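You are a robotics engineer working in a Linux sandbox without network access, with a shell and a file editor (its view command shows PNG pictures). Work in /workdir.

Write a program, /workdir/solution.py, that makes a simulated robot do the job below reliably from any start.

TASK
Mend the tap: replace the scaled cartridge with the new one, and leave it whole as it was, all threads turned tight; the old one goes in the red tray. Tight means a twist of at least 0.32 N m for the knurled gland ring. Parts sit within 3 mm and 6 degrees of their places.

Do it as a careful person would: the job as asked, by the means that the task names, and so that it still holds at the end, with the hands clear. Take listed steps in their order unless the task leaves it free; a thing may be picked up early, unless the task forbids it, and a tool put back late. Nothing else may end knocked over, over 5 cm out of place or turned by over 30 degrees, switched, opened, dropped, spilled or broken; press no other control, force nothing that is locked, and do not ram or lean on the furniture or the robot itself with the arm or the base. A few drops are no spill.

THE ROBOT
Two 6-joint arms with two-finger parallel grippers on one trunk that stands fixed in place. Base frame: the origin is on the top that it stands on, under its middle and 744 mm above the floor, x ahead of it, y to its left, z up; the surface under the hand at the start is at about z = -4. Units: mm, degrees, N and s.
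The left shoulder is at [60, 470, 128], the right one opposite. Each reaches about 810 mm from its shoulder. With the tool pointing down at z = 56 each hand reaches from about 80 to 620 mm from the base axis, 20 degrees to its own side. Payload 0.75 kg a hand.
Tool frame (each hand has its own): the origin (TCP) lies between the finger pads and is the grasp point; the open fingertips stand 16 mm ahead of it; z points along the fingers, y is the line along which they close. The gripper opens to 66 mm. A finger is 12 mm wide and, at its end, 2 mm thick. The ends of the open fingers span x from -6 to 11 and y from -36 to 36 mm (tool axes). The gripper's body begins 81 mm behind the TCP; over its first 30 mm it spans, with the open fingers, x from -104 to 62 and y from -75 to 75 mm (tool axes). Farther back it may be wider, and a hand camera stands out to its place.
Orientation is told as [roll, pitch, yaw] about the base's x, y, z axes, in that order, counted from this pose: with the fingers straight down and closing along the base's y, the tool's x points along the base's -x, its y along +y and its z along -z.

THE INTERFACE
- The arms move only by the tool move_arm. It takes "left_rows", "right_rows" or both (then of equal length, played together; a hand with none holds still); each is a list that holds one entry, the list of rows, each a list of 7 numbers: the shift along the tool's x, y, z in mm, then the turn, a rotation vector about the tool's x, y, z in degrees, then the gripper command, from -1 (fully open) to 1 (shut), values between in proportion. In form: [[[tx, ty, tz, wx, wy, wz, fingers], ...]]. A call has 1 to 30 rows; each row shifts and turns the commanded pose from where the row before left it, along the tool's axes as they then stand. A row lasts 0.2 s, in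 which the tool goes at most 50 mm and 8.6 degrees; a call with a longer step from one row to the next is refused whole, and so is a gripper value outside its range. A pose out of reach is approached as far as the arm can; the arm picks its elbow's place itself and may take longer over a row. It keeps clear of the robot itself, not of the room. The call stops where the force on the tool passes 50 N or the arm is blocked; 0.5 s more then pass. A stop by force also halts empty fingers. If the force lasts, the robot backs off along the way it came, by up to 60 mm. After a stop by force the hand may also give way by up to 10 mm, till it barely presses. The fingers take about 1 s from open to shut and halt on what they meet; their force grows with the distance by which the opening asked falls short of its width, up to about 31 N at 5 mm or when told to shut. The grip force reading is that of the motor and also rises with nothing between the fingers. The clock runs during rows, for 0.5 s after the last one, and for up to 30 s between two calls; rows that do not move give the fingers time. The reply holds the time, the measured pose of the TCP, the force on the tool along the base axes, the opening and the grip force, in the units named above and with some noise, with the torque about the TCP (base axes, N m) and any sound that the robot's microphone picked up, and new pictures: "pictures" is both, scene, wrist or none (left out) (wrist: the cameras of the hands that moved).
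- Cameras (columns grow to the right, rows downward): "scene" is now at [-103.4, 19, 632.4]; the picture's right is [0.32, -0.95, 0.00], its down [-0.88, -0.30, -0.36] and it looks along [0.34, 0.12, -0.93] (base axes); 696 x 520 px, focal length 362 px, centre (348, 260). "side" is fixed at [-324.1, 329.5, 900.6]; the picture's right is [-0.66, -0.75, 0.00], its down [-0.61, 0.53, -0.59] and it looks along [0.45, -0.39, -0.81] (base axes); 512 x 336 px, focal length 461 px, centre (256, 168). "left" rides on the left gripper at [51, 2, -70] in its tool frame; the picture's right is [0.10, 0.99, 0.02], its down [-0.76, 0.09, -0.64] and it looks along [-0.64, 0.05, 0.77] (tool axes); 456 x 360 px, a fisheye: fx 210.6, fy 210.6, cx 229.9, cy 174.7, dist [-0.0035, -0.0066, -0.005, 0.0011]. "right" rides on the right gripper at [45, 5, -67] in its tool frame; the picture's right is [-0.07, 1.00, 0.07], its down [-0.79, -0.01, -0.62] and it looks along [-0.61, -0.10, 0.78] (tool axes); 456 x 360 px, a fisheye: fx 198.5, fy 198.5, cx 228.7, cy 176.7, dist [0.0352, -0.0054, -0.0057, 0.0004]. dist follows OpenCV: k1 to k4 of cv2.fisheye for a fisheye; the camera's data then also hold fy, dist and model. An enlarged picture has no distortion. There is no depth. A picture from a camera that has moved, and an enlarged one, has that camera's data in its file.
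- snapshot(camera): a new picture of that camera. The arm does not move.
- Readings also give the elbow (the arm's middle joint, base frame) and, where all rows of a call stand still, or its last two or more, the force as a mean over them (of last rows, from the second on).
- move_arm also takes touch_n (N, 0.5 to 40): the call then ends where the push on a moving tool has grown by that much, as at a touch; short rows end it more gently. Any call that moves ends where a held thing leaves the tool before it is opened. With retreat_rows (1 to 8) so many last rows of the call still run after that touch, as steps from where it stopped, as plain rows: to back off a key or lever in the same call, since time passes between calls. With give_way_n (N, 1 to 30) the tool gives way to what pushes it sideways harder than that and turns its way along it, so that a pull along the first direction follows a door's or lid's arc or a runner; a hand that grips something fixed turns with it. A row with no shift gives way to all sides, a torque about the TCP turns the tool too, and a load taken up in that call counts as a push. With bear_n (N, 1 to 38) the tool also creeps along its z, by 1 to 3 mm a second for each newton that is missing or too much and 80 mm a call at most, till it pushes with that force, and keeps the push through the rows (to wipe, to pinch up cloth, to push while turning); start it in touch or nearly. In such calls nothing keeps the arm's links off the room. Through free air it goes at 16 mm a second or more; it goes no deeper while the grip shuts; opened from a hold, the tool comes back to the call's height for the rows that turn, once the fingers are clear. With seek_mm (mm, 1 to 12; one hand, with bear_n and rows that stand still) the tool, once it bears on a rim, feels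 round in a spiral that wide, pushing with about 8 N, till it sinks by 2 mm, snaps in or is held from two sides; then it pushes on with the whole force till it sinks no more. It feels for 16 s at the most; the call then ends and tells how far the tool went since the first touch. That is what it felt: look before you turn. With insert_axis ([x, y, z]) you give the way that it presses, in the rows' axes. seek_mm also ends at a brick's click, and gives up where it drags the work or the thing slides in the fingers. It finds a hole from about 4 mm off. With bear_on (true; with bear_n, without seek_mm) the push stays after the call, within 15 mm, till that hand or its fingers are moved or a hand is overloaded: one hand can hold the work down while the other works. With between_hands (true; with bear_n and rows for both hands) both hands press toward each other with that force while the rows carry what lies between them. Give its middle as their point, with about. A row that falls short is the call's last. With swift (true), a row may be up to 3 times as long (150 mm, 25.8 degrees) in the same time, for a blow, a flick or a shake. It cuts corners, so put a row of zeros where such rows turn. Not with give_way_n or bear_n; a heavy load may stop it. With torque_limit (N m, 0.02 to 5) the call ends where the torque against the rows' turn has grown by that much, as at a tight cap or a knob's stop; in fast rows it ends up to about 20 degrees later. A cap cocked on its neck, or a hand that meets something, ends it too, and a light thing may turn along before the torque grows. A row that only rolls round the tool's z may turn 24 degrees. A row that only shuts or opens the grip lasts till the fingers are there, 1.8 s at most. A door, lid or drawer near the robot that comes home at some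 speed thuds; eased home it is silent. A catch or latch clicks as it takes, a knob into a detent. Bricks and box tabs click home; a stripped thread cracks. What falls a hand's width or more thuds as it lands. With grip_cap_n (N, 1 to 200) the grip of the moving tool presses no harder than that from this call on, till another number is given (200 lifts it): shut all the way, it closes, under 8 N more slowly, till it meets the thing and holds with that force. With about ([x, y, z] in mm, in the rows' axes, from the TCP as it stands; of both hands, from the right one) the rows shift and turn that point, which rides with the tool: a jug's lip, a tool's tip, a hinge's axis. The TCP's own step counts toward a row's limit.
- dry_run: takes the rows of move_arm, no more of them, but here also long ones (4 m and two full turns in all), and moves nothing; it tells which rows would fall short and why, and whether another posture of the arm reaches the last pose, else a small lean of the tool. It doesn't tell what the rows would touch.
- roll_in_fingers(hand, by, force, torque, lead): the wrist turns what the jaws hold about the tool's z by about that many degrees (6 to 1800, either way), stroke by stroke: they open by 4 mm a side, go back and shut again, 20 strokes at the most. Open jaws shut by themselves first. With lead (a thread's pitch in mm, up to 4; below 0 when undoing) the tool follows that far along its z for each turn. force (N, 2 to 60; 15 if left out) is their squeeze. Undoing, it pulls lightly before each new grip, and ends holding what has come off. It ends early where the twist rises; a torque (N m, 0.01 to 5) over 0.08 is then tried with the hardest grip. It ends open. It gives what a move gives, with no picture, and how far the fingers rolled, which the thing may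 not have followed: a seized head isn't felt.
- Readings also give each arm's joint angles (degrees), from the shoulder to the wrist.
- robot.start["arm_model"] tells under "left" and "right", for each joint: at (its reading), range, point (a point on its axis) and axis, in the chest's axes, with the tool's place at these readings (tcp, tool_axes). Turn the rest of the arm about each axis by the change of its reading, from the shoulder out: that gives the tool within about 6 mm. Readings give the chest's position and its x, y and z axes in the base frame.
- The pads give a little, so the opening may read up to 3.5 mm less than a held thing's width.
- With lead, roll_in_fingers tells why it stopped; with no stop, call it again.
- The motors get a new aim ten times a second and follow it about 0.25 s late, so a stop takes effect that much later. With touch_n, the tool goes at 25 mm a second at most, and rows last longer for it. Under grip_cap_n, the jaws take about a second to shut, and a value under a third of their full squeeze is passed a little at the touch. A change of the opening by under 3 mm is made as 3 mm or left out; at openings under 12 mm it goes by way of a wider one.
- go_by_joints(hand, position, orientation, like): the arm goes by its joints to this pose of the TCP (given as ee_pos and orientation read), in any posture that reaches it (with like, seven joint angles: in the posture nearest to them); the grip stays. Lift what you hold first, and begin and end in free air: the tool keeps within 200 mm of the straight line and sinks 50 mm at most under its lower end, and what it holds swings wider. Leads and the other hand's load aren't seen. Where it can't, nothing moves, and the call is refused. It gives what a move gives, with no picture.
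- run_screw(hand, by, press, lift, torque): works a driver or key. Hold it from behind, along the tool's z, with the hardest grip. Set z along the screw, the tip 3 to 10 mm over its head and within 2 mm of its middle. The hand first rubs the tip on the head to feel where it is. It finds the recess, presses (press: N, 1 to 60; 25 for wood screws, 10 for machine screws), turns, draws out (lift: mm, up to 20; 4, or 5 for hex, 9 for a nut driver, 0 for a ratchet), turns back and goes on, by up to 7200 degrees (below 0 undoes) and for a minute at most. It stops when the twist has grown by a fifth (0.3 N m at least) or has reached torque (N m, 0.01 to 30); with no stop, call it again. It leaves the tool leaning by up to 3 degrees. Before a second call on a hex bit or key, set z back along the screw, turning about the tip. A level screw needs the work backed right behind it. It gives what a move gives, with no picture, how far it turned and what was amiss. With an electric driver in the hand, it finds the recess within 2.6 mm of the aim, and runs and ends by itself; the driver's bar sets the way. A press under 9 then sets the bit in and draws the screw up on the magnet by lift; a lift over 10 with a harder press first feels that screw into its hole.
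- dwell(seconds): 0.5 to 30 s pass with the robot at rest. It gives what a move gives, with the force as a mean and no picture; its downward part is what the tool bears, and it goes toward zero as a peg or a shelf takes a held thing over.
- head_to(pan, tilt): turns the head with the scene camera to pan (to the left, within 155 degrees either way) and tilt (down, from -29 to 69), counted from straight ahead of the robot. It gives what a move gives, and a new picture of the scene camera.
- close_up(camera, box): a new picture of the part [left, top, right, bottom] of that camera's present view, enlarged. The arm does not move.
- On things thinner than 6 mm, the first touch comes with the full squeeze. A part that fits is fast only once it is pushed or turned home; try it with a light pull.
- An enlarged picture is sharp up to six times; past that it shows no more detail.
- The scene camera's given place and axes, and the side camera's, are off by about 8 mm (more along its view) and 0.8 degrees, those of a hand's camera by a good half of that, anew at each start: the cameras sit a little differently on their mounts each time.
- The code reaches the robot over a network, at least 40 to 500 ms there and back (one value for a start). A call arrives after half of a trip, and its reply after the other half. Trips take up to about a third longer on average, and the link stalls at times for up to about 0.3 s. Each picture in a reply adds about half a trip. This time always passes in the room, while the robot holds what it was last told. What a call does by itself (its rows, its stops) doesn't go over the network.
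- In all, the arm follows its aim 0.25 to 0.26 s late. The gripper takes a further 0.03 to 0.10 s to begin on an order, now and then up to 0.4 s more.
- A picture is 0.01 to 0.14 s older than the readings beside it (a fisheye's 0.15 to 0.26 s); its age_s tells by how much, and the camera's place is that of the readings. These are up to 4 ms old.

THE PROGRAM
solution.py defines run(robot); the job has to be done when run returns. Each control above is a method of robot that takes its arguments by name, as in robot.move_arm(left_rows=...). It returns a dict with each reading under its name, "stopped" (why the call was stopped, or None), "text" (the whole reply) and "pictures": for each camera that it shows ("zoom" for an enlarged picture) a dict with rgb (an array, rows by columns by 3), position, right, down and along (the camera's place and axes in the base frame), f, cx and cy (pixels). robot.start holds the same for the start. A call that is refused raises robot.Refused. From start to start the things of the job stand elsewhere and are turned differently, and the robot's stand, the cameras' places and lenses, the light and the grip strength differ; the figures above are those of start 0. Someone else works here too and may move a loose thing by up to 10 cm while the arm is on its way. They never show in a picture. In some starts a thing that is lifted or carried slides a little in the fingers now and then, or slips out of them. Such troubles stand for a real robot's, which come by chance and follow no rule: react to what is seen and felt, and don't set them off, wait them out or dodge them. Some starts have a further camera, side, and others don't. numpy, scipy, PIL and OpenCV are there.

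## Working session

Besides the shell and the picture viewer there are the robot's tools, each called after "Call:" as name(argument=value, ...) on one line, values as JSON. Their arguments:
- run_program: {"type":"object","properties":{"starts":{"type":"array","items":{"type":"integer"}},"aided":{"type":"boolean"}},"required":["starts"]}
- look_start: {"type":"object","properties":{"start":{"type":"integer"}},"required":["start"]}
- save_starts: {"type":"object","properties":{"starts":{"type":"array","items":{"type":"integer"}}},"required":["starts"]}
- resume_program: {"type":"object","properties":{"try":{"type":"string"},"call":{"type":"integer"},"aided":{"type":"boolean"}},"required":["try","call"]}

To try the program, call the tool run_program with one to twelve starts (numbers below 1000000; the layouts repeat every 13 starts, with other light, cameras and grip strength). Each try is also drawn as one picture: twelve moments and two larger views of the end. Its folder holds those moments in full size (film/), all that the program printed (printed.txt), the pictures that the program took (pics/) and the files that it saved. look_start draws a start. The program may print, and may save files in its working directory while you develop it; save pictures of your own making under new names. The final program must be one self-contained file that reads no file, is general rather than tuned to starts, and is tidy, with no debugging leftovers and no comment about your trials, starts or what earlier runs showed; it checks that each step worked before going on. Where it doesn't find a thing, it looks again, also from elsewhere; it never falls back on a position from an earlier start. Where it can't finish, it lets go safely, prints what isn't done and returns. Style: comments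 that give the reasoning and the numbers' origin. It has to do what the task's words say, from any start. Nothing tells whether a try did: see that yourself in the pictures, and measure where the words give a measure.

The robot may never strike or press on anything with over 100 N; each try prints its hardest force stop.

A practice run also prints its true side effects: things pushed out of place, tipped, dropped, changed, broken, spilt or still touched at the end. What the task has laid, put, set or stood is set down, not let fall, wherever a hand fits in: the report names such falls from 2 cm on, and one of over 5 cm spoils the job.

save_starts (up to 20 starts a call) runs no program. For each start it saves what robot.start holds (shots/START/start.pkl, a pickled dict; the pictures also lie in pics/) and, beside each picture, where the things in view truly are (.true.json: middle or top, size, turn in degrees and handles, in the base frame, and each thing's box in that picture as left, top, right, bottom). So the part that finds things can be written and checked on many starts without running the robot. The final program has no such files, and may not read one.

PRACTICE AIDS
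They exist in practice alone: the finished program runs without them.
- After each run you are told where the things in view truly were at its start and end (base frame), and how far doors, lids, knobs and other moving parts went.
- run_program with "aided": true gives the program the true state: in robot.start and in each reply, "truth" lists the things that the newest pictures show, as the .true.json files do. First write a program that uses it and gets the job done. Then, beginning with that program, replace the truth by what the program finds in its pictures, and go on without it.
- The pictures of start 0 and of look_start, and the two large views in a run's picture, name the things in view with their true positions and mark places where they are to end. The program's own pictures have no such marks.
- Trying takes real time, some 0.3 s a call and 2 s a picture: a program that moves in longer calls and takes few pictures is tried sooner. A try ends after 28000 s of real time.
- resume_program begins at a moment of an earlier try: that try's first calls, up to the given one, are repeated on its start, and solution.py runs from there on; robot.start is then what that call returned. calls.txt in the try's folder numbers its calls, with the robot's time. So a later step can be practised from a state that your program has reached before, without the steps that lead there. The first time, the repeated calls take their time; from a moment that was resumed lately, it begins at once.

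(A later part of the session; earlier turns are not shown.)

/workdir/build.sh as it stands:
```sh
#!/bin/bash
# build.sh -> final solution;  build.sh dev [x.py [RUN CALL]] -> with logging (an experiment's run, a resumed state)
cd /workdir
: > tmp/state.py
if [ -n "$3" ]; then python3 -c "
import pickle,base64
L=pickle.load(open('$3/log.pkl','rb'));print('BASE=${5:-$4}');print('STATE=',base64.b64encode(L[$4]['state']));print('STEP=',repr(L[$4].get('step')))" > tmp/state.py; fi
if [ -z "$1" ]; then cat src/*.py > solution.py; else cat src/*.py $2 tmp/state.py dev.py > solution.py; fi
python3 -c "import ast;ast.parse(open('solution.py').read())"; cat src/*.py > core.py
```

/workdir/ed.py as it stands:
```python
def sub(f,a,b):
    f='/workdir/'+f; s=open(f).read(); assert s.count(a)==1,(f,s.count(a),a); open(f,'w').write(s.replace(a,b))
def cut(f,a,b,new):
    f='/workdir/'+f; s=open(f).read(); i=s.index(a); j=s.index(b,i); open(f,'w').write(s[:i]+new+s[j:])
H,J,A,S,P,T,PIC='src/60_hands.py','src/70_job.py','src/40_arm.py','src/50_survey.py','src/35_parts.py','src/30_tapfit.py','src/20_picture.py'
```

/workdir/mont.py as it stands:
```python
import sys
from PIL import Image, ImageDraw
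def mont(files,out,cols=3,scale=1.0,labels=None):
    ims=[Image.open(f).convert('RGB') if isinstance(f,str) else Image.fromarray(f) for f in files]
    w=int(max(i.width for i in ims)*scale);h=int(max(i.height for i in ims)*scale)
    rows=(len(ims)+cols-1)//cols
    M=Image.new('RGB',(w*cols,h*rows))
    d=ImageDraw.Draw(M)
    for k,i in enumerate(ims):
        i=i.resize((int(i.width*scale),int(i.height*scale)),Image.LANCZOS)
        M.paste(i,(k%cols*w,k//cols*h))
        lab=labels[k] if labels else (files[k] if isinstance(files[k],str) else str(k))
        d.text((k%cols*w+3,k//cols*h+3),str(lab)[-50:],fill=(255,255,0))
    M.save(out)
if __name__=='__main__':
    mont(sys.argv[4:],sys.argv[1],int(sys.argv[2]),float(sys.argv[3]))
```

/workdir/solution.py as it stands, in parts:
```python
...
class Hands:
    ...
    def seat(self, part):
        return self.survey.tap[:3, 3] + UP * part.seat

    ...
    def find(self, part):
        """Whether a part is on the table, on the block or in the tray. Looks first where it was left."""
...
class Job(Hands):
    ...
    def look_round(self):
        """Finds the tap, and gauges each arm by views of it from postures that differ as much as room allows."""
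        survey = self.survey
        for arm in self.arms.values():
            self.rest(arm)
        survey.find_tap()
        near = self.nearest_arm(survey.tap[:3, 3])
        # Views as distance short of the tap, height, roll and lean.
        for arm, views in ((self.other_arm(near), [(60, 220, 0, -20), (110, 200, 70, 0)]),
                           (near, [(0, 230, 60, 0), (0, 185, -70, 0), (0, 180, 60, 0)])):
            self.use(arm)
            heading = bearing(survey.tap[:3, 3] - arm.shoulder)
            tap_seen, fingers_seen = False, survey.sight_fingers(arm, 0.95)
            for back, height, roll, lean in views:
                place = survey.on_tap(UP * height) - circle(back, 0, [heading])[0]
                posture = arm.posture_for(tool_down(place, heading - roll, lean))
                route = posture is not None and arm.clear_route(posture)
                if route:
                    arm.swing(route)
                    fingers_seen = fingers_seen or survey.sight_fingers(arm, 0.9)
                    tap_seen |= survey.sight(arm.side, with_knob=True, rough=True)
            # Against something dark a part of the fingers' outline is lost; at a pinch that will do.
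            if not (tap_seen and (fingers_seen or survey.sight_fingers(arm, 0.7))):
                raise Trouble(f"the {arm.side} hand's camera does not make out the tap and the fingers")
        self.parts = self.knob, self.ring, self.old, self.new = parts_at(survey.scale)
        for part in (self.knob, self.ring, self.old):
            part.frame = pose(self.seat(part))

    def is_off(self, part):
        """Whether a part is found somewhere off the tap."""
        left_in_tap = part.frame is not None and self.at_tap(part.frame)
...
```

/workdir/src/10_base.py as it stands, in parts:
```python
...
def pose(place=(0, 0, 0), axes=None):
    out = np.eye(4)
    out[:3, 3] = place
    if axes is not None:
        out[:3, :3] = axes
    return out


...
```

```bash
cd /workdir && grep -n "TRUTH\|TROUBLE\|=====\|SEE loose\|heard" runs/089_start3011/out.txt | awk -F'[][]' '$2>=395' | cut -c1-210 | tr -s ' ' | head -70
```

```text
392:[397] SEE loose ring share 0.04 moved [-8.81 15.28 0.03] [ 0. -0.04] centre [ -16.8 -138.7 5.5] tilt 0.0
395:[398] SEE loose ring share 0.91 moved [-0.93 -1.99 1.44] [-0.38 0.1 ] centre [ -46.5 -147.3 4. ] tilt 179.6
396:[398] ===== on edge
400:[401] SEE loose ring share 0.86 moved [-2.11 -0.61 2.78] [ 0.12 -0.07] centre [ -44.3 -147.9 2.7] tilt 179.9
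405:[406] SEE loose ring share 0.92 moved [-0.46 -0.89 2.82] [-0.01 0.47] centre [ -43.6 -147.3 2.7] tilt 179.5
408:[408] SEE loose ring share 0.83 moved [-0.35 -0.05 2.19] [-0.19 0.43] centre [ -43.7 -147. 3.3] tilt 179.5
411:[411] SEE loose ring share 0.7 moved [-0.57 -0.21 2.27] [-0.07 0.51] centre [ -43.6 -146.5 3.2] tilt 179.5
415:[415] r t 648.7 [ -42.5 -151.5 117.6] [ 0.1 -19.1 107.9] F [-2.1 4. 3.9] Tz -0.03 w 0.0 25.4 heard: thud stopped in row 9 (right hand): the held thing left the tool; the commanded pose is now the m
419:[418] ===== screw_ring
424:[423] SEE loose ring share 0.12 moved [-2.65 15.57 0.12] [-0.04 0.02] centre [78.9 10.9 5.6] tilt 0.0 ([140.0, -191.0, -739.0], 0)
427:[424] SEE loose ring share 0.19 moved [1.32 6.29 0.23] [-0.07 -0.13] centre [ 366. -131. 5.7] tilt 0.2 ([140.0, -191.0, -739.0], 0)
430:[425] SEE loose ring share 0.18 moved [-2.19 12.22 0.07] [-0.08 0.01] centre [ 385.1 -308.4 5.6] tilt 0.1 ([140.0, -191.0, -739.0], 0)
433:[426] SEE loose ring share 0.11 moved [-10.87 -6.75 0.28] [0.04 0.07] centre [-175.7 303.6 5.8] tilt 0.1 ([140.0, -191.0, -739.0], 0)
436:[431] SEE loose ring share 0.0 moved [0. 0. 0.] [0. 0.] centre [-62. -46. 5.5] tilt 0.0 ([140.0, -191.0, -739.0], 0)
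439:[432] SEE loose ring share 0.19 moved [-14.24 3.05 0.21] [ 0.07 -0.06] centre [ 314.3 -174.9 5.7] tilt 0.1 ([140.0, -191.0, -739.0], 0)
440:[433] SEE loose ring share 0.0 moved [0. 0. 0.] [0. 0.] centre [ 124.6 -358.6 5.5] tilt 0.0 ([140.0, -191.0, -739.0], 0)
443:[434] SEE loose ring share 0.16 moved [-13.55 3.56 -0.21] [-0.07 0.02] centre [ 283.7 -297.5 5.3] tilt 0.1 ([140.0, -191.0, -739.0], 0)
445:[435] SEE loose ring share 0.0 moved [0. 0. 0.] [0. 0.] centre [ 399.7 -138.2 5.5] tilt 0.0 ([140.0, -191.0, -739.0], 0)
446:[436] SEE loose ring share 0.0 moved [0. 0. 0.] [0. 0.] centre [-70.9 100.5 5.5] tilt 0.0 ([140.0, -191.0, -739.0], 0)
447:[437] SEE loose ring share 0.0 moved [0. 0. 0.] [0. 0.] centre [396.6 2.3 5.5] tilt 0.0 ([140.0, -191.0, -739.0], 0)
451:[441] SEE loose ring share 0.18 moved [-6.54 11.12 0.05] [-0.13 -0.01] centre [ -3.1 -35.7 5.5] tilt 0.1 ([140.0, -191.0, -739.0], 0)
454:[442] SEE loose ring share 0.13 moved [11.7 -7.63 0.32] [-0.08 -0.07] centre [ 9.6 16.1 5.8] tilt 0.1 ([140.0, -191.0, -739.0], 0)
455:[443] SEE loose ring share 0.0 moved [0. 0. 0.] [0. 0.] centre [-148.1 -135.4 5.5] tilt 0.0 ([140.0, -191.0, -739.0], 0)
462:[451] SEE loose ring share 0.17 moved [ 13.86 -16.83 0.36] [-0.13 0.12] centre [31.3 17. 5.8] tilt 0.2 ([140.0, -191.0, -739.0], 0)
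465:[452] SEE loose ring share 0.08 moved [ 8.43 -2.85 0.27] [0.02 0.02] centre [152.1 213.4 5.8] tilt 0.0 ([140.0, -191.0, -739.0], 0)
469:[456] SEE loose ring share 0.16 moved [-6.31 7.71 0.6 ] [-0.02 0.2 ] centre [-12.1 -65.8 6.1] tilt 0.2 ([140.0, -191.0, -739.0], 0)
472:[457] SEE loose ring share 0.2 moved [-12.68 -10.23 0.28] [0.08 0.04] centre [-16.8 -25.6 5.8] tilt 0.1 ([140.0, -191.0, -739.0], 0)
475:[458] SEE loose ring share 0.17 moved [ 11.98 -14.79 0.47] [-0.22 0.04] centre [15.3 30.2 5.9] tilt 0.2 ([140.0, -191.0, -739.0], 0)
476:[459] SEE loose ring share 0.0 moved [0. 0. 0.] [0. 0.] centre [-171.8 102.2 5.5] tilt 0.0 ([140.0, -191.0, -739.0], 0)
477:[460] SEE loose ring share 0.0 moved [0. 0. 0.] [0. 0.] centre [-133. 153.9 5.5] tilt 0.0 ([140.0, -191.0, -739.0], 0)
489:[472] TROUBLE the fingers missed the gland ring ['f', 'screw_ring', 'bring', 'grasp_in_tap']
490:[472] TRUTH scaled:[78, 202, 28] y90 t0 blue:[52, -248, 5] y-69 t0 knurled:[140, -191, -739] y145 t0 new:[119, -127, 91] y-87 t1
494:[475] ===== screw_ring
500:[481] SEE loose ring share 0.14 moved [-4.05 15.4 -0.04] [-0.1 0. ] centre [78.1 10.3 5.3] tilt 0.1 ([140.0, -191.0, -739.0], 0)
503:[482] SEE loose ring share 0.18 moved [-14.74 0.62 -0.03] [ 0. -0.02] centre [ 312.9 -196.1 5.3] tilt 0.0 ([140.0, -191.0, -739.0], 0)
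506:[483] SEE loose ring share 0.19 moved [2.16 6.27 0.14] [-0.04 -0.09] centre [ 365.9 -131.1 5.5] tilt 0.1 ([140.0, -191.0, -739.0], 0)
509:[484] SEE loose ring share 0.17 moved [-2.1 12.3 0.06] [-0.06 0.01] centre [ 384.9 -308.6 5.4] tilt 0.1 ([140.0, -191.0, -739.0], 0)
512:[485] SEE loose ring share 0.11 moved [-11.2 -6.61 0.43] [0.14 0.01] centre [-176.5 303.9 5.8] tilt 0.1 ([140.0, -191.0, -739.0], 0)
515:[490] SEE loose ring share 0.0 moved [0. 0. 0.] [0. 0.] centre [-61.6 -48.9 5.4] tilt 0.0 ([140.0, -191.0, -739.0], 0)
518:[491] SEE loose ring share 0.21 moved [-14.44 3.37 0.12] [ 0.09 -0.04] centre [ 314.2 -174.5 5.5] tilt 0.1 ([140.0, -191.0, -739.0], 0)
519:[492] SEE loose ring share 0.0 moved [0. 0. 0.] [0. 0.] centre [ 120.9 -359.1 5.4] tilt 0.0 ([140.0, -191.0, -739.0], 0)
522:[493] SEE loose ring share 0.16 moved [-13.75 3.84 -0.17] [-0.08 0. ] centre [ 283.3 -297. 5.2] tilt 0.1 ([140.0, -191.0, -739.0], 0)
526:[497] SEE loose ring share 0.16 moved [-7.13 10.8 0.19] [-0.1 -0.03] centre [ -2.7 -35.4 5.6] tilt 0.1 ([140.0, -191.0, -739.0], 0)
527:[498] SEE loose ring share 0.0 moved [0. 0. 0.] [0. 0.] centre [-150.3 -132.7 5.4] tilt 0.0 ([140.0, -191.0, -739.0], 0)
534:[506] SEE loose ring share 0.18 moved [-4.33 1.57 0.19] [ 0.04 -0.14] centre [127. 5. 5.6] tilt 0.1 ([140.0, -191.0, -739.0], 0)
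535:[507] SEE loose ring share 0.0 moved [0. 0. 0.] [0. 0.] centre [21.8 46.9 5.4] tilt 0.0 ([140.0, -191.0, -739.0], 0)
538:[508] SEE loose ring share 0.08 moved [13.8 -6.92 0.19] [0.01 0.03] centre [154.5 211.9 5.6] tilt 0.0 ([140.0, -191.0, -739.0], 0)
542:[512] SEE loose ring share 0.17 moved [-6.47 7.76 0.91] [0.06 0.19] centre [-14.2 -64.7 6.3] tilt 0.2 ([140.0, -191.0, -739.0], 0)
545:[513] SEE loose ring share 0.17 moved [-15.14 -8. 0.61] [0.08 0.04] centre [-18.4 -24.1 6. ] tilt 0.1 ([140.0, -191.0, -739.0], 0)
548:[514] SEE loose ring share 0.18 moved [ 10.21 -13.71 1.31] [-0.34 0.09] centre [13.7 31.4 6.7] tilt 0.3 ([140.0, -191.0, -739.0], 0)
549:[515] SEE loose ring share 0.0 moved [0. 0. 0.] [0. 0.] centre [-174.5 97.3 5.4] tilt 0.0 ([140.0, -191.0, -739.0], 0)
550:[516] SEE loose ring share 0.0 moved [0. 0. 0.] [0. 0.] centre [-136. 161.8 5.4] tilt 0.0 ([140.0, -191.0, -739.0], 0)
562:[528] TROUBLE the fingers missed the gland ring ['f', 'screw_ring', 'bring', 'grasp_in_tap']
563:[528] TRUTH scaled:[78, 202, 28] y90 t0 blue:[52, -248, 5] y-69 t0 knurled:[140, -191, -739] y145 t0 new:[119, -127, 91] y-87 t1
567:[531] ===== screw_ring
573:[537] SEE loose ring share 0.13 moved [-2.81 15.13 0.02] [-0.07 0.01] centre [78.7 10.3 5.3] tilt 0.1 ([140.0, -191.0, -739.0], 0)
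576:[538] SEE loose ring share 0.18 moved [-3.37 13.42 0.8 ] [-0.06 0.04] centre [ 27.7 -18.2 6.1] tilt 0.1 ([140.0, -191.0, -739.0], 0)
579:[539] SEE loose ring share 0.2 moved [1.49 6.23 0.13] [-0.04 -0.09] centre [ 366. -131.1 5.4] tilt 0.1 ([140.0, -191.0, -739.0], 0)
582:[540] SEE loose ring share 0.18 moved [-2.12 12.35 0.07] [-0.06 0. ] centre [ 385. -308.6 5.4] tilt 0.1 ([140.0, -191.0, -739.0], 0)
585:[541] SEE loose ring share 0.1 moved [-2.43 -5.06 0.23] [-0.01 0.01] centre [-167.1 305.2 5.5] tilt 0.0 ([140.0, -191.0, -739.0], 0)
588:[546] SEE loose ring share 0.0 moved [0. 0. 0.] [0. 0.] centre [-59.7 -50.1 5.3] tilt 0.0 ([140.0, -191.0, -739.0], 0)
591:[547] SEE loose ring share 0.21 moved [-14.34 3.17 0.35] [ 0.07 -0.08] centre [ 313.7 -174.9 5.7] tilt 0.1 ([140.0, -191.0, -739.0], 0)
592:[548] SEE loose ring share 0.0 moved [0. 0. 0.] [0. 0.] centre [ 123.4 -358.9 5.3] tilt 0.0 ([140.0, -191.0, -739.0], 0)
595:[549] SEE loose ring share 0.15 moved [-13.75 3.87 -0.24] [-0.06 0.03] centre [ 282.9 -297.3 5.1] tilt 0.1 ([140.0, -191.0, -739.0], 0)
596:[550] SEE loose ring share 0.0 moved [0. 0. 0.] [0. 0.] centre [ 394.3 -140.5 5.3] tilt 0.0 ([140.0, -191.0, -739.0], 0)
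597:[551] SEE loose ring share 0.0 moved [0. 0. 0.] [0. 0.] centre [-70.3 95.6 5.3] tilt 0.0 ([140.0, -191.0, -739.0], 0)
601:[555] SEE loose ring share 0.16 moved [-8.03 10.64 0.31] [-0.1 -0.02] centre [ -3. -36. 5.6] tilt 0.1 ([140.0, -191.0, -739.0], 0)
603:[556] SEE loose ring share 0.9 moved [ 0.65 16.93 -10.99] [-0.37 -4.07] centre [-142.9 -181.6 19.6] tilt 85.9 ([140.0, -191.0, -739.0], 0)
609:[566] SEE loose ring share 0.21 moved [0.08 4.06 2.64] [ 0.87 -0.18] centre [-146.9 -179. 19.7] tilt 89.8 ([140.0, -191.0, -739.0], 0)
610:[566] TROUBLE the gland ring is not where it was ['f', 'screw_ring', 'bring', 'stand_up']
```

View /workdir/runs/089_start3011/film.png

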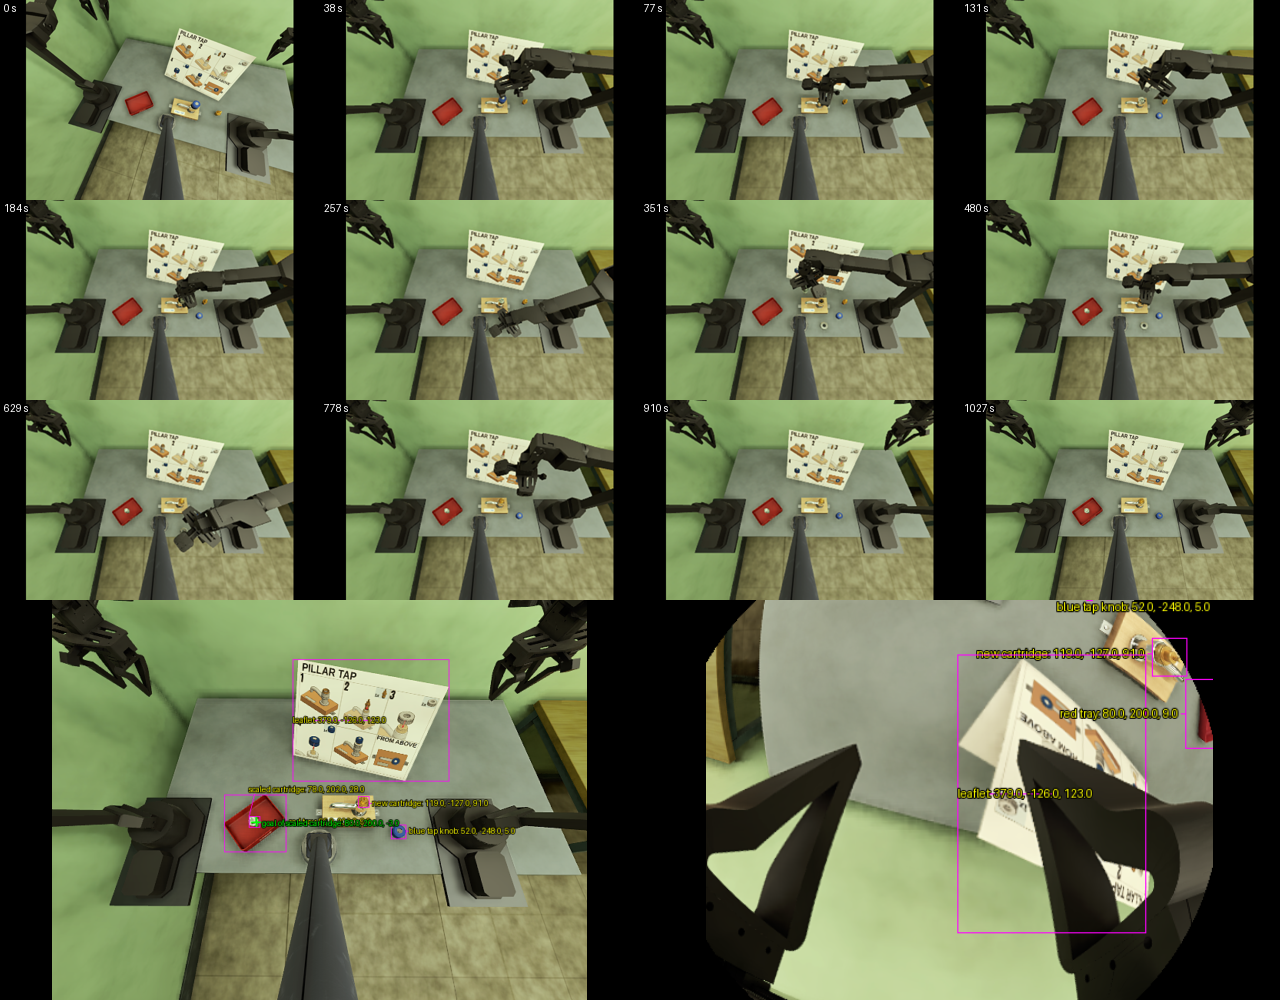

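```bash
cd /workdir && cat > e1.py <<'EOF'
from ed import *
sub(J,'''            part.frame = pose(self.seat(part))

''','''            part.frame = pose(self.seat(part))
        self.find(self.new)  # so that the fingers keep off it until its turn

''')
EOF
python3 e1.py && ./build.sh && awk 'length>120' solution.py && wc -l solution.py && cat src/10_base.py src/35_parts.py
```

```text
1795 solution.py
"""Mends the tap by changing its cartridge.

As the leaflet shows, the knob is pulled off, the gland ring is unscrewed and
the old cartridge is drawn out; it goes into the red tray. Then the new one is
pushed home, the ring is screwed tight and the knob is snapped back on.

The parts fit to about a millimetre, while the arms' readings are off by ten.
So the tap's block first serves as a gauge for the arms and the cameras. After
that each part is found by fitting its outline to close-ups, be it on the table
or in the fingers, and the last millimetres are done by feel. Every step checks
its result and otherwise begins anew with a look at where the parts now are.
"""

import contextlib
import itertools

import cv2
import numpy as np
from scipy import ndimage
from scipy.optimize import least_squares
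from scipy.spatial.transform import Rotation


class Trouble(Exception):
    """A step did not work."""


class Overload(Trouble):
    """The robot has stopped a move at its force limit."""


# ---------------------------------------------------------------- geometry
# A pose is a 4 x 4 matrix. Lengths are in mm, angles in degrees.

UP = np.array([0.0, 0.0, 1.0])
FINGERS_DOWN = np.diag([-1.0, 1.0, -1.0])  # the tool's axes at orientation 0


def turn(vector):
    return cv2.Rodrigues(np.radians(np.asarray(vector, float)))[0]


def turn_vector(matrix):
    return Rotation.from_matrix(matrix[:3, :3]).as_rotvec(degrees=True)


def pose(place=(0, 0, 0), axes=None):
    out = np.eye(4)
    out[:3, 3] = place
    if axes is not None:
        out[:3, :3] = axes
    return out


def nudge(six):
    """The pose of a shift (first three) and a turn (last three)."""
    return pose(six[:3], turn(six[3:]))


def inverse(frame):
    return pose(-frame[:3, 3] @ frame[:3, :3], frame[:3, :3].T)


def carry(frame, points):
    return np.asarray(points, float) @ frame[:3, :3].T + frame[:3, 3]


def raised(frame, height):
    return pose(UP * height) @ frame


def steps_to(first, last, shift, angle):
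    """Poses on the straight way from one to another, at most that shift and angle apart."""
    way, spin = last[:3, 3] - first[:3, 3], turn_vector(inverse(first) @ last)
    count = int(max(length(way) / shift, length(spin) / angle)) + 1
    return [pose(first[:3, 3] + share * way, first[:3, :3] @ turn(share * spin))
            for share in np.linspace(0, 1, count + 1)[1:]]


def length(vectors):
    return np.linalg.norm(vectors, axis=-1)


def unit(vectors):
    vectors = np.asarray(vectors, float)
    return vectors / (length(vectors)[..., None] + 1e-12)


def bearing(vector):
    return np.degrees(np.arctan2(vector[1], vector[0]))


def wrapped(angle):
    return (angle + 180.0) % 360.0 - 180.0


def circle(radius, height, angles=np.arange(0, 360, 15)):
    a = np.radians(angles)
    return np.c_[radius * np.cos(a), radius * np.sin(a), np.full(len(a), height)]


def tool_down(place, yaw, lean=0.0):
    """The tool pointing down, or leaning about the line along which it closes."""
    return pose(place, turn(UP * yaw) @ FINGERS_DOWN @ turn([0, lean, 0]))


def grid(*steps):
    return np.stack(np.meshgrid(*steps, indexing="ij"), -1).reshape(-1, len(steps)).astype(float)


def lattice(*spans):
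    """Points that fill a box, at most 15 mm apart."""
    return grid(*(np.linspace(low, high, int((high - low) / 15) + 2) for low, high in spans))


# ---------------------------------------------------------------- the loose parts

class Part:
    """A turned part. Its frame has the origin under its middle and z along its axis.

    `profile` gives radius and height from foot to top, `marks` the clear
    circles on its faces and `seams` those round its side. `tilt` is that of
    the toppled part, `seat` the height of its foot in the tap, and `hold` the
    radius and height at which the fingertips take it as it stands: as far
    down as they can get, since it may slide a centimetre in them. `face` is a
    model of its top alone, for when its side mirrors the table and does not show.
    `mouth` is the radius of the opening in its foot, if it can rest upside down.
    """

    def __init__(self, name, colour, scale, profile, marks, seat, hold, seams=(), tilt=90, mouth=0, face=None):
        self.name, self.colour, self.seat, self.mouth = name, colour, seat * scale, mouth * scale
        self.profile, self.marks, self.seams = (np.array(sizes) * scale for sizes in (profile, marks, seams))
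        self.radius, self.height = self.profile.max(0)
        self.is_cartridge = self.height > 2 * self.radius
        self.standing_hold, self.top_is_free = np.array(hold) * scale, True
        self.toppled, self.upturned = pose(axes=turn(UP * 180)) @ self.propped(tilt), self.propped(180)
        self.frame = None  # where it was last seen or left
        self.face = face

    def propped(self, tilt):
        """Its frame when it touches the ground with its middle over the origin and its top tilted toward x."""
        frame = pose(axes=turn([0, tilt, 0])) @ pose(-UP * self.height / 2)
        return raised(frame, -carry(frame, np.vstack(self.solids()))[:, 2].min())

    @property
    def stands(self):
        return self.frame is None or bool(self.frame[2, 2] > 0.5)

    @property
    def lies(self):
        return not self.stands and bool(self.frame[2, 2] > -0.5)

    @property
    def attitude(self):
        return np.eye(4) if self.stands else self.toppled if self.lies else self.upturned

    @property
    def ground(self):
        return self.frame @ inverse(self.attitude)

    def grip_circle(self):
        """The radius and height at which to take it as it is.

        A lying cartridge's top is mostly clear of whatever it has rolled against; if not, its neck will do.
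        """
        if not (self.stands or self.is_cartridge):
            return self.radius, self.height / 2 - PAD
        return self.profile[-1] - [0, PAD + 2] if self.lies and self.top_is_free else self.standing_hold

    @property
    def width(self):
        return 2 * self.grip_circle()[0]

    @property
    def hold(self):
        return self.grip_circle()[1]

    @property
    def pivot(self):
        """Where the pads bear on it; it can tilt about that."""
        return pose(UP * (self.hold + PAD))

    def tilted(self, frame, angle):
        return frame @ self.pivot @ pose(axes=turn([0, angle, 0])) @ inverse(self.pivot)

    def rests_at(self, place):
        """Its frames when at rest there: it stands, or may have turned over or toppled any way."""
        ends = [pose(place), pose(place) @ self.upturned] if self.mouth else [pose(place)]
        return ends + [pose(place, turn(UP * yaw)) @ self.toppled for yaw in range(0, 360, 15)]

    def patches(self, picture):
        """The mask of what could be this part. Chrome has no colour, but the ring has a hole."""
        mask = picture.coloured(self.colour) if self.colour else picture.holes()
        if self.colour not in (BLUE, BRASS):
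            mask &= ndimage.maximum_filter(picture.saturation, 5) < 0.4
        return ndimage.binary_closing(mask, iterations=2).astype(np.uint8)

    def is_other(self, picture, mask):
        """Whether the mask covers something of another colour.

        Over 0.6 of the knob shows blue and of the new cartridge brass, but only 0.1 of the old one.
        """
        def shows(colour):
            return picture.coloured(colour)[mask].sum() > 0.3 * mask.sum()

        return shows(BRASS) if self.colour == VERDIGRIS else self.colour is not None and not shows(self.colour)

    def is_reversed(self, picture, frame):
        """Whether its other end faces the camera.

        The knob's foot is blue where its top has a steel cap. The ring's mouth
        has a sharpness of over 0.8, the same circle on its top of under 0.5.
        """
        facing, angles = unit(frame[:3, 3])[2], np.arange(0, 360, 4)
        if not self.mouth or abs(facing) < 0.7:
            return False
        rim = circle(self.mouth, self.height * (facing > 0), angles)
        if self.colour:
            foot = sample(picture.coloured(self.colour).astype(np.uint8), picture.pixels(rim, frame)).mean()
        else:
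            foot = sharpness_along(picture, (rim, circle(1, 0, angles + 90)), frame)
        return (foot > 0.6) == (facing > 0)

    def solids(self):
        return [np.vstack([circle(*rim, np.arange(0, 360, 6)) for rim in rims])
                for rims in zip(self.profile, self.profile[1:])]

    def edges(self, picture, frame, hidden):
        """Its outline and its marks, but for what the mask `hidden` covers."""
        eye = frame[:3, 3]

        def rim(radius, height):
            angles = np.arange(0, 360, 75 / radius)  # a point every 1.3 mm
            return circle(radius, height, angles), circle(np.sign(eye[2] - height), 0, angles + 90)

        edges = [rim(*size) for size in self.profile]
        for (radius, low), (upper, high) in zip(self.profile, self.profile[1:]):
            if radius == upper < length(eye[:2]) and high - low > 5:
                side = np.degrees(np.arccos(radius / length(eye[:2])))
                left, right = circle(radius, 0, bearing(eye) + np.array([-side, side]))
                edges += [line_points(right + UP * low, right + UP * high, 10),
                          line_points(left + UP * high, left + UP * low, 10)]
        solids = self.solids()

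        def outside(edge, mask, gap):
            pixels, normals = edge_normals(picture, *edge, frame)
            free = sample(mask, pixels + gap * normals) == 0
            return edge[0][free], edge[1][free]

        edges = [outside(joined(edges), picture.covered(solids, frame), 1.5)]
        for radius, height in self.marks:
            if unit(eye - UP * height)[2] > (0.5 if self.is_cartridge else 0.15):  # wide faces show even aslant
                above = [solid for solid in solids if solid[:, 2].mean() > height + 2]
                edges.append(outside(rim(radius, height), picture.covered(above, frame), 0))
        if self.mouth and unit(eye)[2] < -0.15:
            edges.append(rim(self.mouth, 0))
        if abs(unit(eye)[2]) < 0.7:  # seen from the side, the near third of each seam shows
            for radius, height in self.seams:
                near = bearing(eye) + np.arange(-60, 61, 48 / radius)
                edges.append((circle(radius, height, near), circle(1, 0, near + 90)))
        return outside(joined(edges), hidden, 0)


def parts_at(scale):
    """The knob, the ring and the old and the new cartridge, as measured in close-ups."""
    cartridge = dict(profile=[(10.8, 0), (10.8, 4), (11.9, 4), (11.9, 28.7), (15.2, 28.7), (15.2, 31.9),
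                              (9.5, 31.9), (9.5, 46.7), (3.6, 46.7), (3.6, 62.1)],
                     marks=[(3.6, 62.1), (9.5, 46.7)], seams=[(11.9, 4)], tilt=82, seat=68.1, hold=(9.4, 34.3))
    ring = dict(name="the gland ring", colour=None, scale=scale, seat=89, hold=(23, 0.5), mouth=18.3)
    return (Part("the knob", BLUE, scale,
                 profile=[(18.6, 0), (19.7, 1.5), (19.7, 15), (20, 15), (20, 19.7), (16.1, 23.8), (8.4, 24.3)],
                 marks=[(8.5, 23.8)], seat=116.5, hold=(19.5, 2), tilt=87, mouth=5.5),
            Part(**ring, profile=[(22.8, 0), (22.8, 14.2), (21.3, 16)],
                 marks=[(10.2, 16), (22.8, 14.2)], seams=[(22.8, 0), (22.8, 11.4), (22.8, 14.4)],
                 face=Part(**ring, profile=[(21.3, 15.9), (21.3, 16)], marks=[(10.2, 16)])),
            Part("the old cartridge", VERDIGRIS, scale, **cartridge),
            Part("the new cartridge", BRASS, scale, **cartridge))


def fingertips(tool, width):
    return carry(tool, [[0, width / 2, TIP], [0, -width / 2, TIP]])


def finger_solids(width):
    """Both fingers in the tool's frame, out to where they leave the camera's view."""
    back, _, inner = FINGER_EDGES
    left = np.array([back[1], inner[0], 4 * back[0] - 3 * back[1], 4 * inner[1] - 3 * inner[0],
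                     (4 * back[0] - 3 * back[1]) * [1, 0, 1]]) + [0, width / 2, 0]
    return [left, left * [1, -1, 1]]
```

```bash
cd /workdir && cp solution.py final_090.py && rm -rf src_090 && cp -r src src_090 && python3 -c "
import random
random.seed(90)
for b in range(3):
    res=list(range(13)); random.shuffle(res)
    print([random.randrange(8000,76000)*13+r for r in res[:12]])"
```

```text
[568880, 734041, 230578, 349221, 173935, 753778, 738978, 887372, 284535, 327997, 411815, 196545]
[231325, 117642, 110424, 245538, 519232, 377490, 151560, 845459, 963074, 214433, 917748, 651652]
[950713, 687518, 953499, 834776, 410247, 547680, 436444, 616797, 199877, 790339, 918251, 378643]
```

Call:
run_program(starts=[568880,734041,230578,349221,173935,753778,738978,887372,284535,327997,411815,196545])

```text
start 568880: the simulator could not run this start; take another

start 734041: the simulator could not run this start; take another

start 230578: the simulator could not run this start; take another

start 349221: the simulator could not run this start; take another

start 173935: the simulator could not run this start; take another

start 753778: the simulator could not run this start; take another

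start 738978: the simulator could not run this start; take another

start 887372: the simulator could not run this start; take another

start 284535: the simulator could not run this start; take another

start 327997: the simulator could not run this start; take another

start 411815: the simulator could not run this start; take another

start 196545: the simulator could not run this start; take another
```

Call:
run_program(starts=[231325])

```text
start 231325: the program ran to its end; ended at 1056 s after 603 calls; force stops 0; side effects: none; picture: runs/091_start231325/film.png
truly, at the start (base frame, mm): new cartridge middle [49.0, -226.0, 31.0], turned -108.0 degrees; knurled gland ring middle [119.0, -40.0, 99.0], turned -63.0 degrees; blue tap knob middle [119.0, -40.0, 130.0], turned -97.0 degrees; red tray top [80.0, 187.0, 4.0], turned -81.0 degrees; leaflet middle [324.0, -73.0, 126.0], turned -104.0 degrees
truly, at the end (base frame, mm): new cartridge middle [118.0, -39.0, 100.0], turned -119.0 degrees; knurled gland ring middle [119.0, -40.0, 98.0], turned 57.0 degrees; blue tap knob middle [119.0, -40.0, 130.0], turned -124.0 degrees; scaled cartridge middle [76.0, 185.0, 35.0], turned 57.0 degrees; red tray top [80.0, 186.0, 4.0], turned -81.0 degrees; leaflet middle [326.0, -73.0, 126.0], turned -104.0 degrees; red tray middle [80.0, 186.0, 15.0], turned -81.0 degrees
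Trouble: stopped in row 11 (right hand): the held thing left the tool; the commanded pose is now the measured one
The tap is mended.
```

```bash
cd /workdir && ls -dt runs/* | head -5 && df -h /workdir | tail -1
```

```text
runs/091_start231325
runs/089_start3013
runs/089_start3004
runs/089_start3006
runs/089_start3005
/dev/vda        252G  3.3G   78G   5% /
```

Call:
run_program(starts=[568880,734041,230578,349221,173935,753778,738978,887372,284535,327997,411815,196545])

```text
start 568880: the program ran to its end; ended at 862 s after 545 calls; force stops 0; side effects: none; picture: runs/092_start568880/film.png
truly, at the start (base frame, mm): new cartridge middle [110.0, -191.0, 28.0], turned -107.0 degrees; knurled gland ring middle [111.0, -55.0, 96.0], turned -99.0 degrees; blue tap knob middle [111.0, -55.0, 129.0], turned -99.0 degrees; red tray top [151.0, 264.0, 0.0], turned -98.0 degrees; leaflet middle [316.0, -243.0, 121.0], turned -82.0 degrees; red tray middle [151.0, 264.0, 11.0], turned -98.0 degrees
truly, at the end (base frame, mm): new cartridge middle [111.0, -55.0, 99.0], turned -74.0 degrees; knurled gland ring middle [111.0, -55.0, 96.0], turned -84.0 degrees; blue tap knob middle [111.0, -55.0, 129.0], turned -99.0 degrees; scaled cartridge middle [147.0, 265.0, 32.0], turned 7.0 degrees; red tray top [151.0, 264.0, 0.0], turned -98.0 degrees; leaflet middle [316.0, -243.0, 121.0], turned -82.0 degrees; red tray middle [151.0, 264.0, 11.0], turned -98.0 degrees
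The tap is mended.

start 734041: the program ran to its end; ended at 555 s after 369 calls; force stops 0; side effects: none; picture: runs/092_start734041/film.png
truly, at the start (base frame, mm): new cartridge middle [63.0, -52.0, 26.0], turned -111.0 degrees; knurled gland ring middle [93.0, 119.0, 92.0], turned -154.0 degrees; blue tap knob middle [93.0, 119.0, 122.0], turned -105.0 degrees; scaled cartridge middle [93.0, 119.0, 93.0], turned -105.0 degrees; red tray top [248.0, 371.0, -1.0], turned -137.0 degrees; red tray middle [248.0, 371.0, 11.0], turned -137.0 degrees
truly, at the end (base frame, mm): new cartridge middle [63.0, -52.0, 26.0], turned -111.0 degrees; knurled gland ring middle [-36.0, 141.0, 3.0], turned -114.0 degrees; blue tap knob middle [-5.0, 222.0, 7.0], turned -133.0 degrees; scaled cartridge middle [246.0, 369.0, 30.0], turned 60.0 degrees; red tray top [248.0, 371.0, -1.0], turned -137.0 degrees; red tray middle [248.0, 371.0, 11.0], turned -137.0 degrees; leaflet middle [283.0, -86.0, 122.0], turned -87.0 degrees
Trouble: the new cartridge is not where it was
Trouble: the new cartridge is not where it was
Trouble: the new cartridge is not where it was
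Trouble: the new cartridge is not where it was
Trouble: the new cartridge is not where it was
Trouble: the new cartridge is not where it was
Trouble: the new cartridge is not where it was
Trouble: the new cartridge is not where it was
Not done: fit the new cartridge; screw the gland ring tight; press the knob on; leave the old cartridge in the red tray

start 230578: the program ran to its end; ended at 704 s after 511 calls; force stops 0; side effects: none; picture: runs/092_start230578/film.png
truly, at the start (base frame, mm): new cartridge middle [98.0, -253.0, 26.0], turned -66.0 degrees; knurled gland ring middle [139.0, -104.0, 92.0], turned -123.0 degrees; blue tap knob middle [139.0, -104.0, 122.0], turned -86.0 degrees; red tray top [125.0, 226.0, -1.0], turned -115.0 degrees; leaflet middle [437.0, -69.0, 131.0], turned -69.0 degrees; red tray middle [125.0, 226.0, 11.0], turned -115.0 degrees
truly, at the end (base frame, mm): new cartridge middle [140.0, -104.0, 93.0], turned -68.0 degrees; knurled gland ring middle [139.0, -104.0, 91.0], turned 83.0 degrees; blue tap knob middle [139.0, -104.0, 122.0], turned -85.0 degrees; scaled cartridge middle [120.0, 224.0, 30.0], turned 112.0 degrees; red tray top [125.0, 226.0, -1.0], turned -115.0 degrees; red tray middle [125.0, 226.0, 11.0], turned -115.0 degrees; leaflet middle [437.0, -69.0, 131.0], turned -69.0 degrees
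The tap is mended.

start 349221: the program ran to its end; ended at 812 s after 504 calls; force stops 0; side effects: none; picture: runs/092_start349221/film.png
truly, at the start (base frame, mm): new cartridge middle [158.0, -313.0, 22.0], turned -94.0 degrees; knurled gland ring middle [137.0, -90.0, 88.0], turned 109.0 degrees; blue tap knob middle [137.0, -90.0, 119.0], turned -81.0 degrees; red tray top [48.0, 228.0, -6.0], turned -111.0 degrees; leaflet middle [358.0, -244.0, 125.0], turned -69.0 degrees
truly, at the end (base frame, mm): new cartridge middle [137.0, -90.0, 90.0], turned -75.0 degrees; knurled gland ring middle [137.0, -90.0, 87.0], turned -33.0 degrees; blue tap knob middle [137.0, -90.0, 119.0], turned -80.0 degrees; scaled cartridge middle [45.0, 226.0, 26.0], turned -103.0 degrees; red tray top [48.0, 228.0, -6.0], turned -111.0 degrees; leaflet middle [358.0, -244.0, 125.0], turned -69.0 degrees; red tray middle [48.0, 228.0, 5.0], turned -111.0 degrees
The tap is mended.

start 173935: the program ran to its end; ended at 810 s after 498 calls; force stops 0; side effects: none; picture: runs/092_start173935/film.png
truly, at the start (base frame, mm): new cartridge middle [141.0, -292.0, 24.0], turned -99.0 degrees; knurled gland ring middle [119.0, -126.0, 89.0], turned 15.0 degrees; blue tap knob middle [119.0, -126.0, 119.0], turned -90.0 degrees; scaled cartridge middle [119.0, -126.0, 91.0], turned -90.0 degrees; red tray top [80.0, 201.0, -3.0], turned -50.0 degrees; leaflet middle [379.0, -126.0, 123.0], turned -105.0 degrees
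truly, at the end (base frame, mm): new cartridge middle [118.0, -126.0, 91.0], turned -88.0 degrees; knurled gland ring middle [119.0, -126.0, 88.0], turned -145.0 degrees; blue tap knob middle [119.0, -126.0, 119.0], turned -91.0 degrees; scaled cartridge middle [78.0, 203.0, 28.0], turned 86.0 degrees; red tray top [80.0, 200.0, -3.0], turned -50.0 degrees; leaflet middle [379.0, -126.0, 123.0], turned -105.0 degrees; red tray middle [80.0, 200.0, 9.0], turned -50.0 degrees
The tap is mended.

start 753778: the program ran to its end; ended at 727 s after 471 calls; force stops 0; side effects: none; picture: runs/092_start753778/film.png
truly, at the start (base frame, mm): new cartridge middle [127.0, -345.0, 32.0], turned -115.0 degrees; knurled gland ring middle [128.0, -122.0, 100.0], turned -2.0 degrees; blue tap knob middle [128.0, -122.0, 132.0], turned -93.0 degrees; scaled cartridge middle [128.0, -122.0, 102.0], turned -93.0 degrees; red tray top [128.0, 156.0, 3.0], turned -61.0 degrees; leaflet middle [401.0, -256.0, 136.0], turned -109.0 degrees
truly, at the end (base frame, mm): new cartridge middle [128.0, -121.0, 102.0], turned -95.0 degrees; knurled gland ring middle [128.0, -122.0, 100.0], turned -92.0 degrees; blue tap knob middle [128.0, -122.0, 132.0], turned -84.0 degrees; scaled cartridge middle [125.0, 154.0, 36.0], turned 93.0 degrees; red tray top [128.0, 156.0, 3.0], turned -61.0 degrees; leaflet middle [401.0, -256.0, 136.0], turned -109.0 degrees; red tray middle [128.0, 156.0, 14.0], turned -61.0 degrees
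The tap is mended.

start 738978: the program ran to its end; ended at 729 s after 509 calls; force stops 0; side effects: none; picture: runs/092_start738978/film.png
truly, at the start (base frame, mm): new cartridge middle [140.0, -357.0, 21.0], turned -61.0 degrees; knurled gland ring middle [116.0, -125.0, 87.0], turned -90.0 degrees; blue tap knob middle [116.0, -125.0, 118.0], turned -90.0 degrees; red tray top [92.0, 191.0, -5.0], turned -84.0 degrees; leaflet middle [373.0, -209.0, 133.0], turned -106.0 degrees
truly, at the end (base frame, mm): new cartridge middle [116.0, -126.0, 89.0], turned -41.0 degrees; knurled gland ring middle [116.0, -125.0, 87.0], turned 107.0 degrees; blue tap knob middle [116.0, -125.0, 118.0], turned -89.0 degrees; scaled cartridge middle [90.0, 186.0, 26.0], turned 94.0 degrees; red tray top [93.0, 191.0, -5.0], turned -84.0 degrees; leaflet middle [373.0, -209.0, 133.0], turned -106.0 degrees; red tray middle [93.0, 191.0, 6.0], turned -84.0 degrees
Trouble: stopped in row 5 (right hand): the held thing left the tool; the commanded pose is now the measured one
The tap is mended.

start 887372: the program ran to its end; ended at 883 s after 539 calls; force stops 0; side effects: none; picture: runs/092_start887372/film.png
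truly, at the start (base frame, mm): new cartridge middle [36.0, -243.0, 24.0], turned -102.0 degrees; knurled gland ring middle [121.0, -21.0, 90.0], turned -5.0 degrees; blue tap knob middle [121.0, -21.0, 122.0], turned -99.0 degrees; red tray top [176.0, 265.0, -4.0], turned -109.0 degrees; leaflet middle [328.0, -225.0, 120.0], turned -85.0 degrees; red tray middle [176.0, 265.0, 7.0], turned -109.0 degrees
truly, at the end (base frame, mm): new cartridge middle [122.0, -21.0, 93.0], turned -114.0 degrees; knurled gland ring middle [121.0, -21.0, 90.0], turned -140.0 degrees; blue tap knob middle [121.0, -21.0, 122.0], turned -88.0 degrees; scaled cartridge middle [175.0, 262.0, 28.0], turned 23.0 degrees; red tray top [176.0, 265.0, -4.0], turned -109.0 degrees; leaflet middle [328.0, -225.0, 120.0], turned -85.0 degrees; red tray middle [176.0, 265.0, 7.0], turned -109.0 degrees
The tap is mended.

start 284535: the program ran to its end; ended at 784 s after 538 calls; force stops 0; side effects: none; picture: runs/092_start284535/film.png
truly, at the start (base frame, mm): new cartridge middle [5.0, -339.0, 23.0], turned -99.0 degrees; knurled gland ring middle [114.0, -108.0, 90.0], turned -91.0 degrees; blue tap knob middle [114.0, -108.0, 122.0], turned -91.0 degrees; red tray top [110.0, 204.0, -5.0], turned -86.0 degrees; leaflet middle [342.0, -169.0, 121.0], turned -84.0 degrees
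truly, at the end (base frame, mm): new cartridge middle [114.0, -109.0, 93.0], turned -130.0 degrees; knurled gland ring middle [114.0, -108.0, 90.0], turned -118.0 degrees; blue tap knob middle [114.0, -108.0, 122.0], turned -79.0 degrees; scaled cartridge middle [109.0, 202.0, 27.0], turned 98.0 degrees; red tray top [110.0, 204.0, -5.0], turned -86.0 degrees; leaflet middle [342.0, -169.0, 121.0], turned -84.0 degrees; red tray middle [110.0, 204.0, 6.0], turned -86.0 degrees
The tap is mended.

start 327997: the program ran to its end; ended at 857 s after 501 calls; force stops 0; side effects: none; picture: runs/092_start327997/film.png
truly, at the start (base frame, mm): new cartridge middle [145.0, -345.0, 28.0], turned -105.0 degrees; knurled gland ring middle [130.0, -104.0, 96.0], turned -88.0 degrees; blue tap knob middle [130.0, -104.0, 129.0], turned -88.0 degrees; red tray top [188.0, 110.0, -1.0], turned -100.0 degrees; leaflet middle [363.0, -194.0, 123.0], turned -70.0 degrees
truly, at the end (base frame, mm): new cartridge middle [131.0, -104.0, 99.0], turned -83.0 degrees; knurled gland ring middle [130.0, -104.0, 96.0], turned -43.0 degrees; blue tap knob middle [130.0, -104.0, 129.0], turned -86.0 degrees; scaled cartridge middle [184.0, 110.0, 32.0], turned 84.0 degrees; red tray top [188.0, 110.0, -1.0], turned -100.0 degrees; leaflet middle [363.0, -194.0, 123.0], turned -70.0 degrees; red tray middle [188.0, 110.0, 10.0], turned -100.0 degrees
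The tap is mended.

start 411815: the program ran to its end; ended at 798 s after 826 calls; force stops 0; side effects: none; picture: runs/092_start411815/film.png
truly, at the start (base frame, mm): new cartridge middle [67.0, -342.0, 23.0], turned -125.0 degrees; knurled gland ring middle [107.0, -121.0, 89.0], turned -99.0 degrees; blue tap knob middle [107.0, -121.0, 121.0], turned -99.0 degrees; red tray top [142.0, 188.0, -4.0], turned -80.0 degrees; leaflet middle [336.0, -167.0, 132.0], turned -92.0 degrees
truly, at the end (base frame, mm): new cartridge middle [107.0, -121.0, 92.0], turned -130.0 degrees; knurled gland ring middle [107.0, -121.0, 89.0], turned 21.0 degrees; blue tap knob middle [107.0, -121.0, 121.0], turned -99.0 degrees; scaled cartridge middle [140.0, 187.0, 27.0], turned 100.0 degrees; red tray top [142.0, 188.0, -4.0], turned -80.0 degrees; leaflet middle [336.0, -167.0, 132.0], turned -92.0 degrees; red tray middle [142.0, 188.0, 7.0], turned -80.0 degrees
Trouble: stopped in row 5 (right hand): the held thing left the tool; the commanded pose is now the measured one
The tap is mended.

start 196545: the program ran to its end; ended at 960 s after 772 calls; force stops 0; side effects: none; picture: runs/092_start196545/film.png
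truly, at the start (base frame, mm): new cartridge middle [177.0, -262.0, 30.0], turned -100.0 degrees; knurled gland ring middle [139.0, -121.0, 100.0], turned -27.0 degrees; blue tap knob middle [139.0, -121.0, 131.0], turned -88.0 degrees; red tray top [58.0, 172.0, 2.0], turned -86.0 degrees; leaflet middle [359.0, -267.0, 131.0], turned -89.0 degrees
truly, at the end (base frame, mm): new cartridge middle [140.0, -122.0, 101.0], turned -85.0 degrees; knurled gland ring middle [139.0, -121.0, 98.0], turned 13.0 degrees; blue tap knob middle [139.0, -121.0, 131.0], turned -60.0 degrees; scaled cartridge middle [61.0, 171.0, 34.0], turned 97.0 degrees; red tray top [58.0, 170.0, 2.0], turned -86.0 degrees; leaflet middle [359.0, -267.0, 131.0], turned -89.0 degrees
Trouble: the knob is not where it was
The tap is mended.
```

```bash
cd /workdir && cat pz.py && ls runs/092_start734041 runs/092_start734041/pics | tail -60 && sed -n 255,300p runs/092_start734041/calls.txt | cut -c1-200
```

```text
import sys,cv2,glob
from mont import mont
d=glob.glob('runs/'+sys.argv[3].replace('_','_start'))[0]
a,b=map(int,sys.argv[4:6])
fs=[f for f in glob.glob(d+'/pics/*.png') if a<=int(f.split('/')[-1].split('_')[0])<=b]
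fs.sort(key=lambda f:int(f.split('/')[-1].split('_')[0]))
ims=[]
for f in fs:
    im=cv2.imread(f)[:,:,::-1]; s=min(420/im.shape[1],330/im.shape[0])
    im=cv2.resize(im,None,fx=s,fy=s,interpolation=cv2.INTER_AREA)
    ims.append(cv2.copyMakeBorder(im,0,330-im.shape[0],0,420-im.shape[1],cv2.BORDER_CONSTANT))
mont(ims,'tmp/a.png',int(sys.argv[1]),float(sys.argv[2]),[f.split('/')[-1][:-4] for f in fs])
301_zoom.json
301_zoom.png
302_zoom.json
302_zoom.png
303_zoom.json
303_zoom.png
304_zoom.json
304_zoom.png
305_zoom.json
305_zoom.png
306_zoom.json
306_zoom.png
307_zoom.json
307_zoom.png
314_zoom.json
314_zoom.png
319_zoom.json
319_zoom.png
320_zoom.json
320_zoom.png
327_zoom.json
327_zoom.png
333_zoom.json
333_zoom.png
334_zoom.json
334_zoom.png
341_zoom.json
341_zoom.png
346_zoom.json
346_zoom.png
347_zoom.json
347_zoom.png
353_zoom.json
353_zoom.png
359_zoom.json
359_zoom.png
360_zoom.json
360_zoom.png
366_zoom.json
366_zoom.png
372_zoom.json
372_zoom.png
373_zoom.json
373_zoom.png
379_zoom.json
379_zoom.png
385_zoom.json
385_zoom.png
386_zoom.json
386_zoom.png
393_zoom.json
393_zoom.png
398_zoom.json
398_zoom.png
399_zoom.json
399_zoom.png
406_zoom.json
406_zoom.png
408_zoom.json
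408_zoom.png
255 359.0 s move_arm
256 360.0 s move_arm
257 360.9 s move_arm
258 362.1 s move_arm
259 365.1 s move_arm
260 365.1 s dry_run
261 370.5 s move_arm
262 371.3 s go_by_joints
263 372.3 s head_to
264 373.2 s go_by_joints
265 373.2 s close_up
266 373.3 s close_up
267 374.8 s close_up
268 376.2 s close_up
269 377.7 s close_up
270 379.0 s close_up
271 380.6 s close_up
272 382.6 s dry_run
273 384.0 s move_arm
274 384.6 s dry_run
275 390.6 s move_arm
276 392.6 s move_arm
277 392.6 s close_up
278 395.1 s move_arm
279 395.2 s dry_run
280 401.1 s move_arm
281 401.9 s go_by_joints
282 401.9 s close_up
283 402.1 s close_up
284 404.6 s dry_run
285 405.6 s move_arm
286 406.4 s dry_run
287 412.4 s move_arm
288 414.5 s move_arm
289 414.6 s close_up
290 417.0 s move_arm
291 418.2 s move_arm
292 418.3 s dry_run
293 424.3 s move_arm
294 425.0 s go_by_joints
295 425.1 s close_up
296 425.2 s close_up
297 427.8 s dry_run
298 428.7 s move_arm
299 429.5 s dry_run
300 435.5 s move_arm
```

```bash
cd /workdir && python3 pz.py 4 0.8 092_734041 299 341
```

```text
(no output)
```

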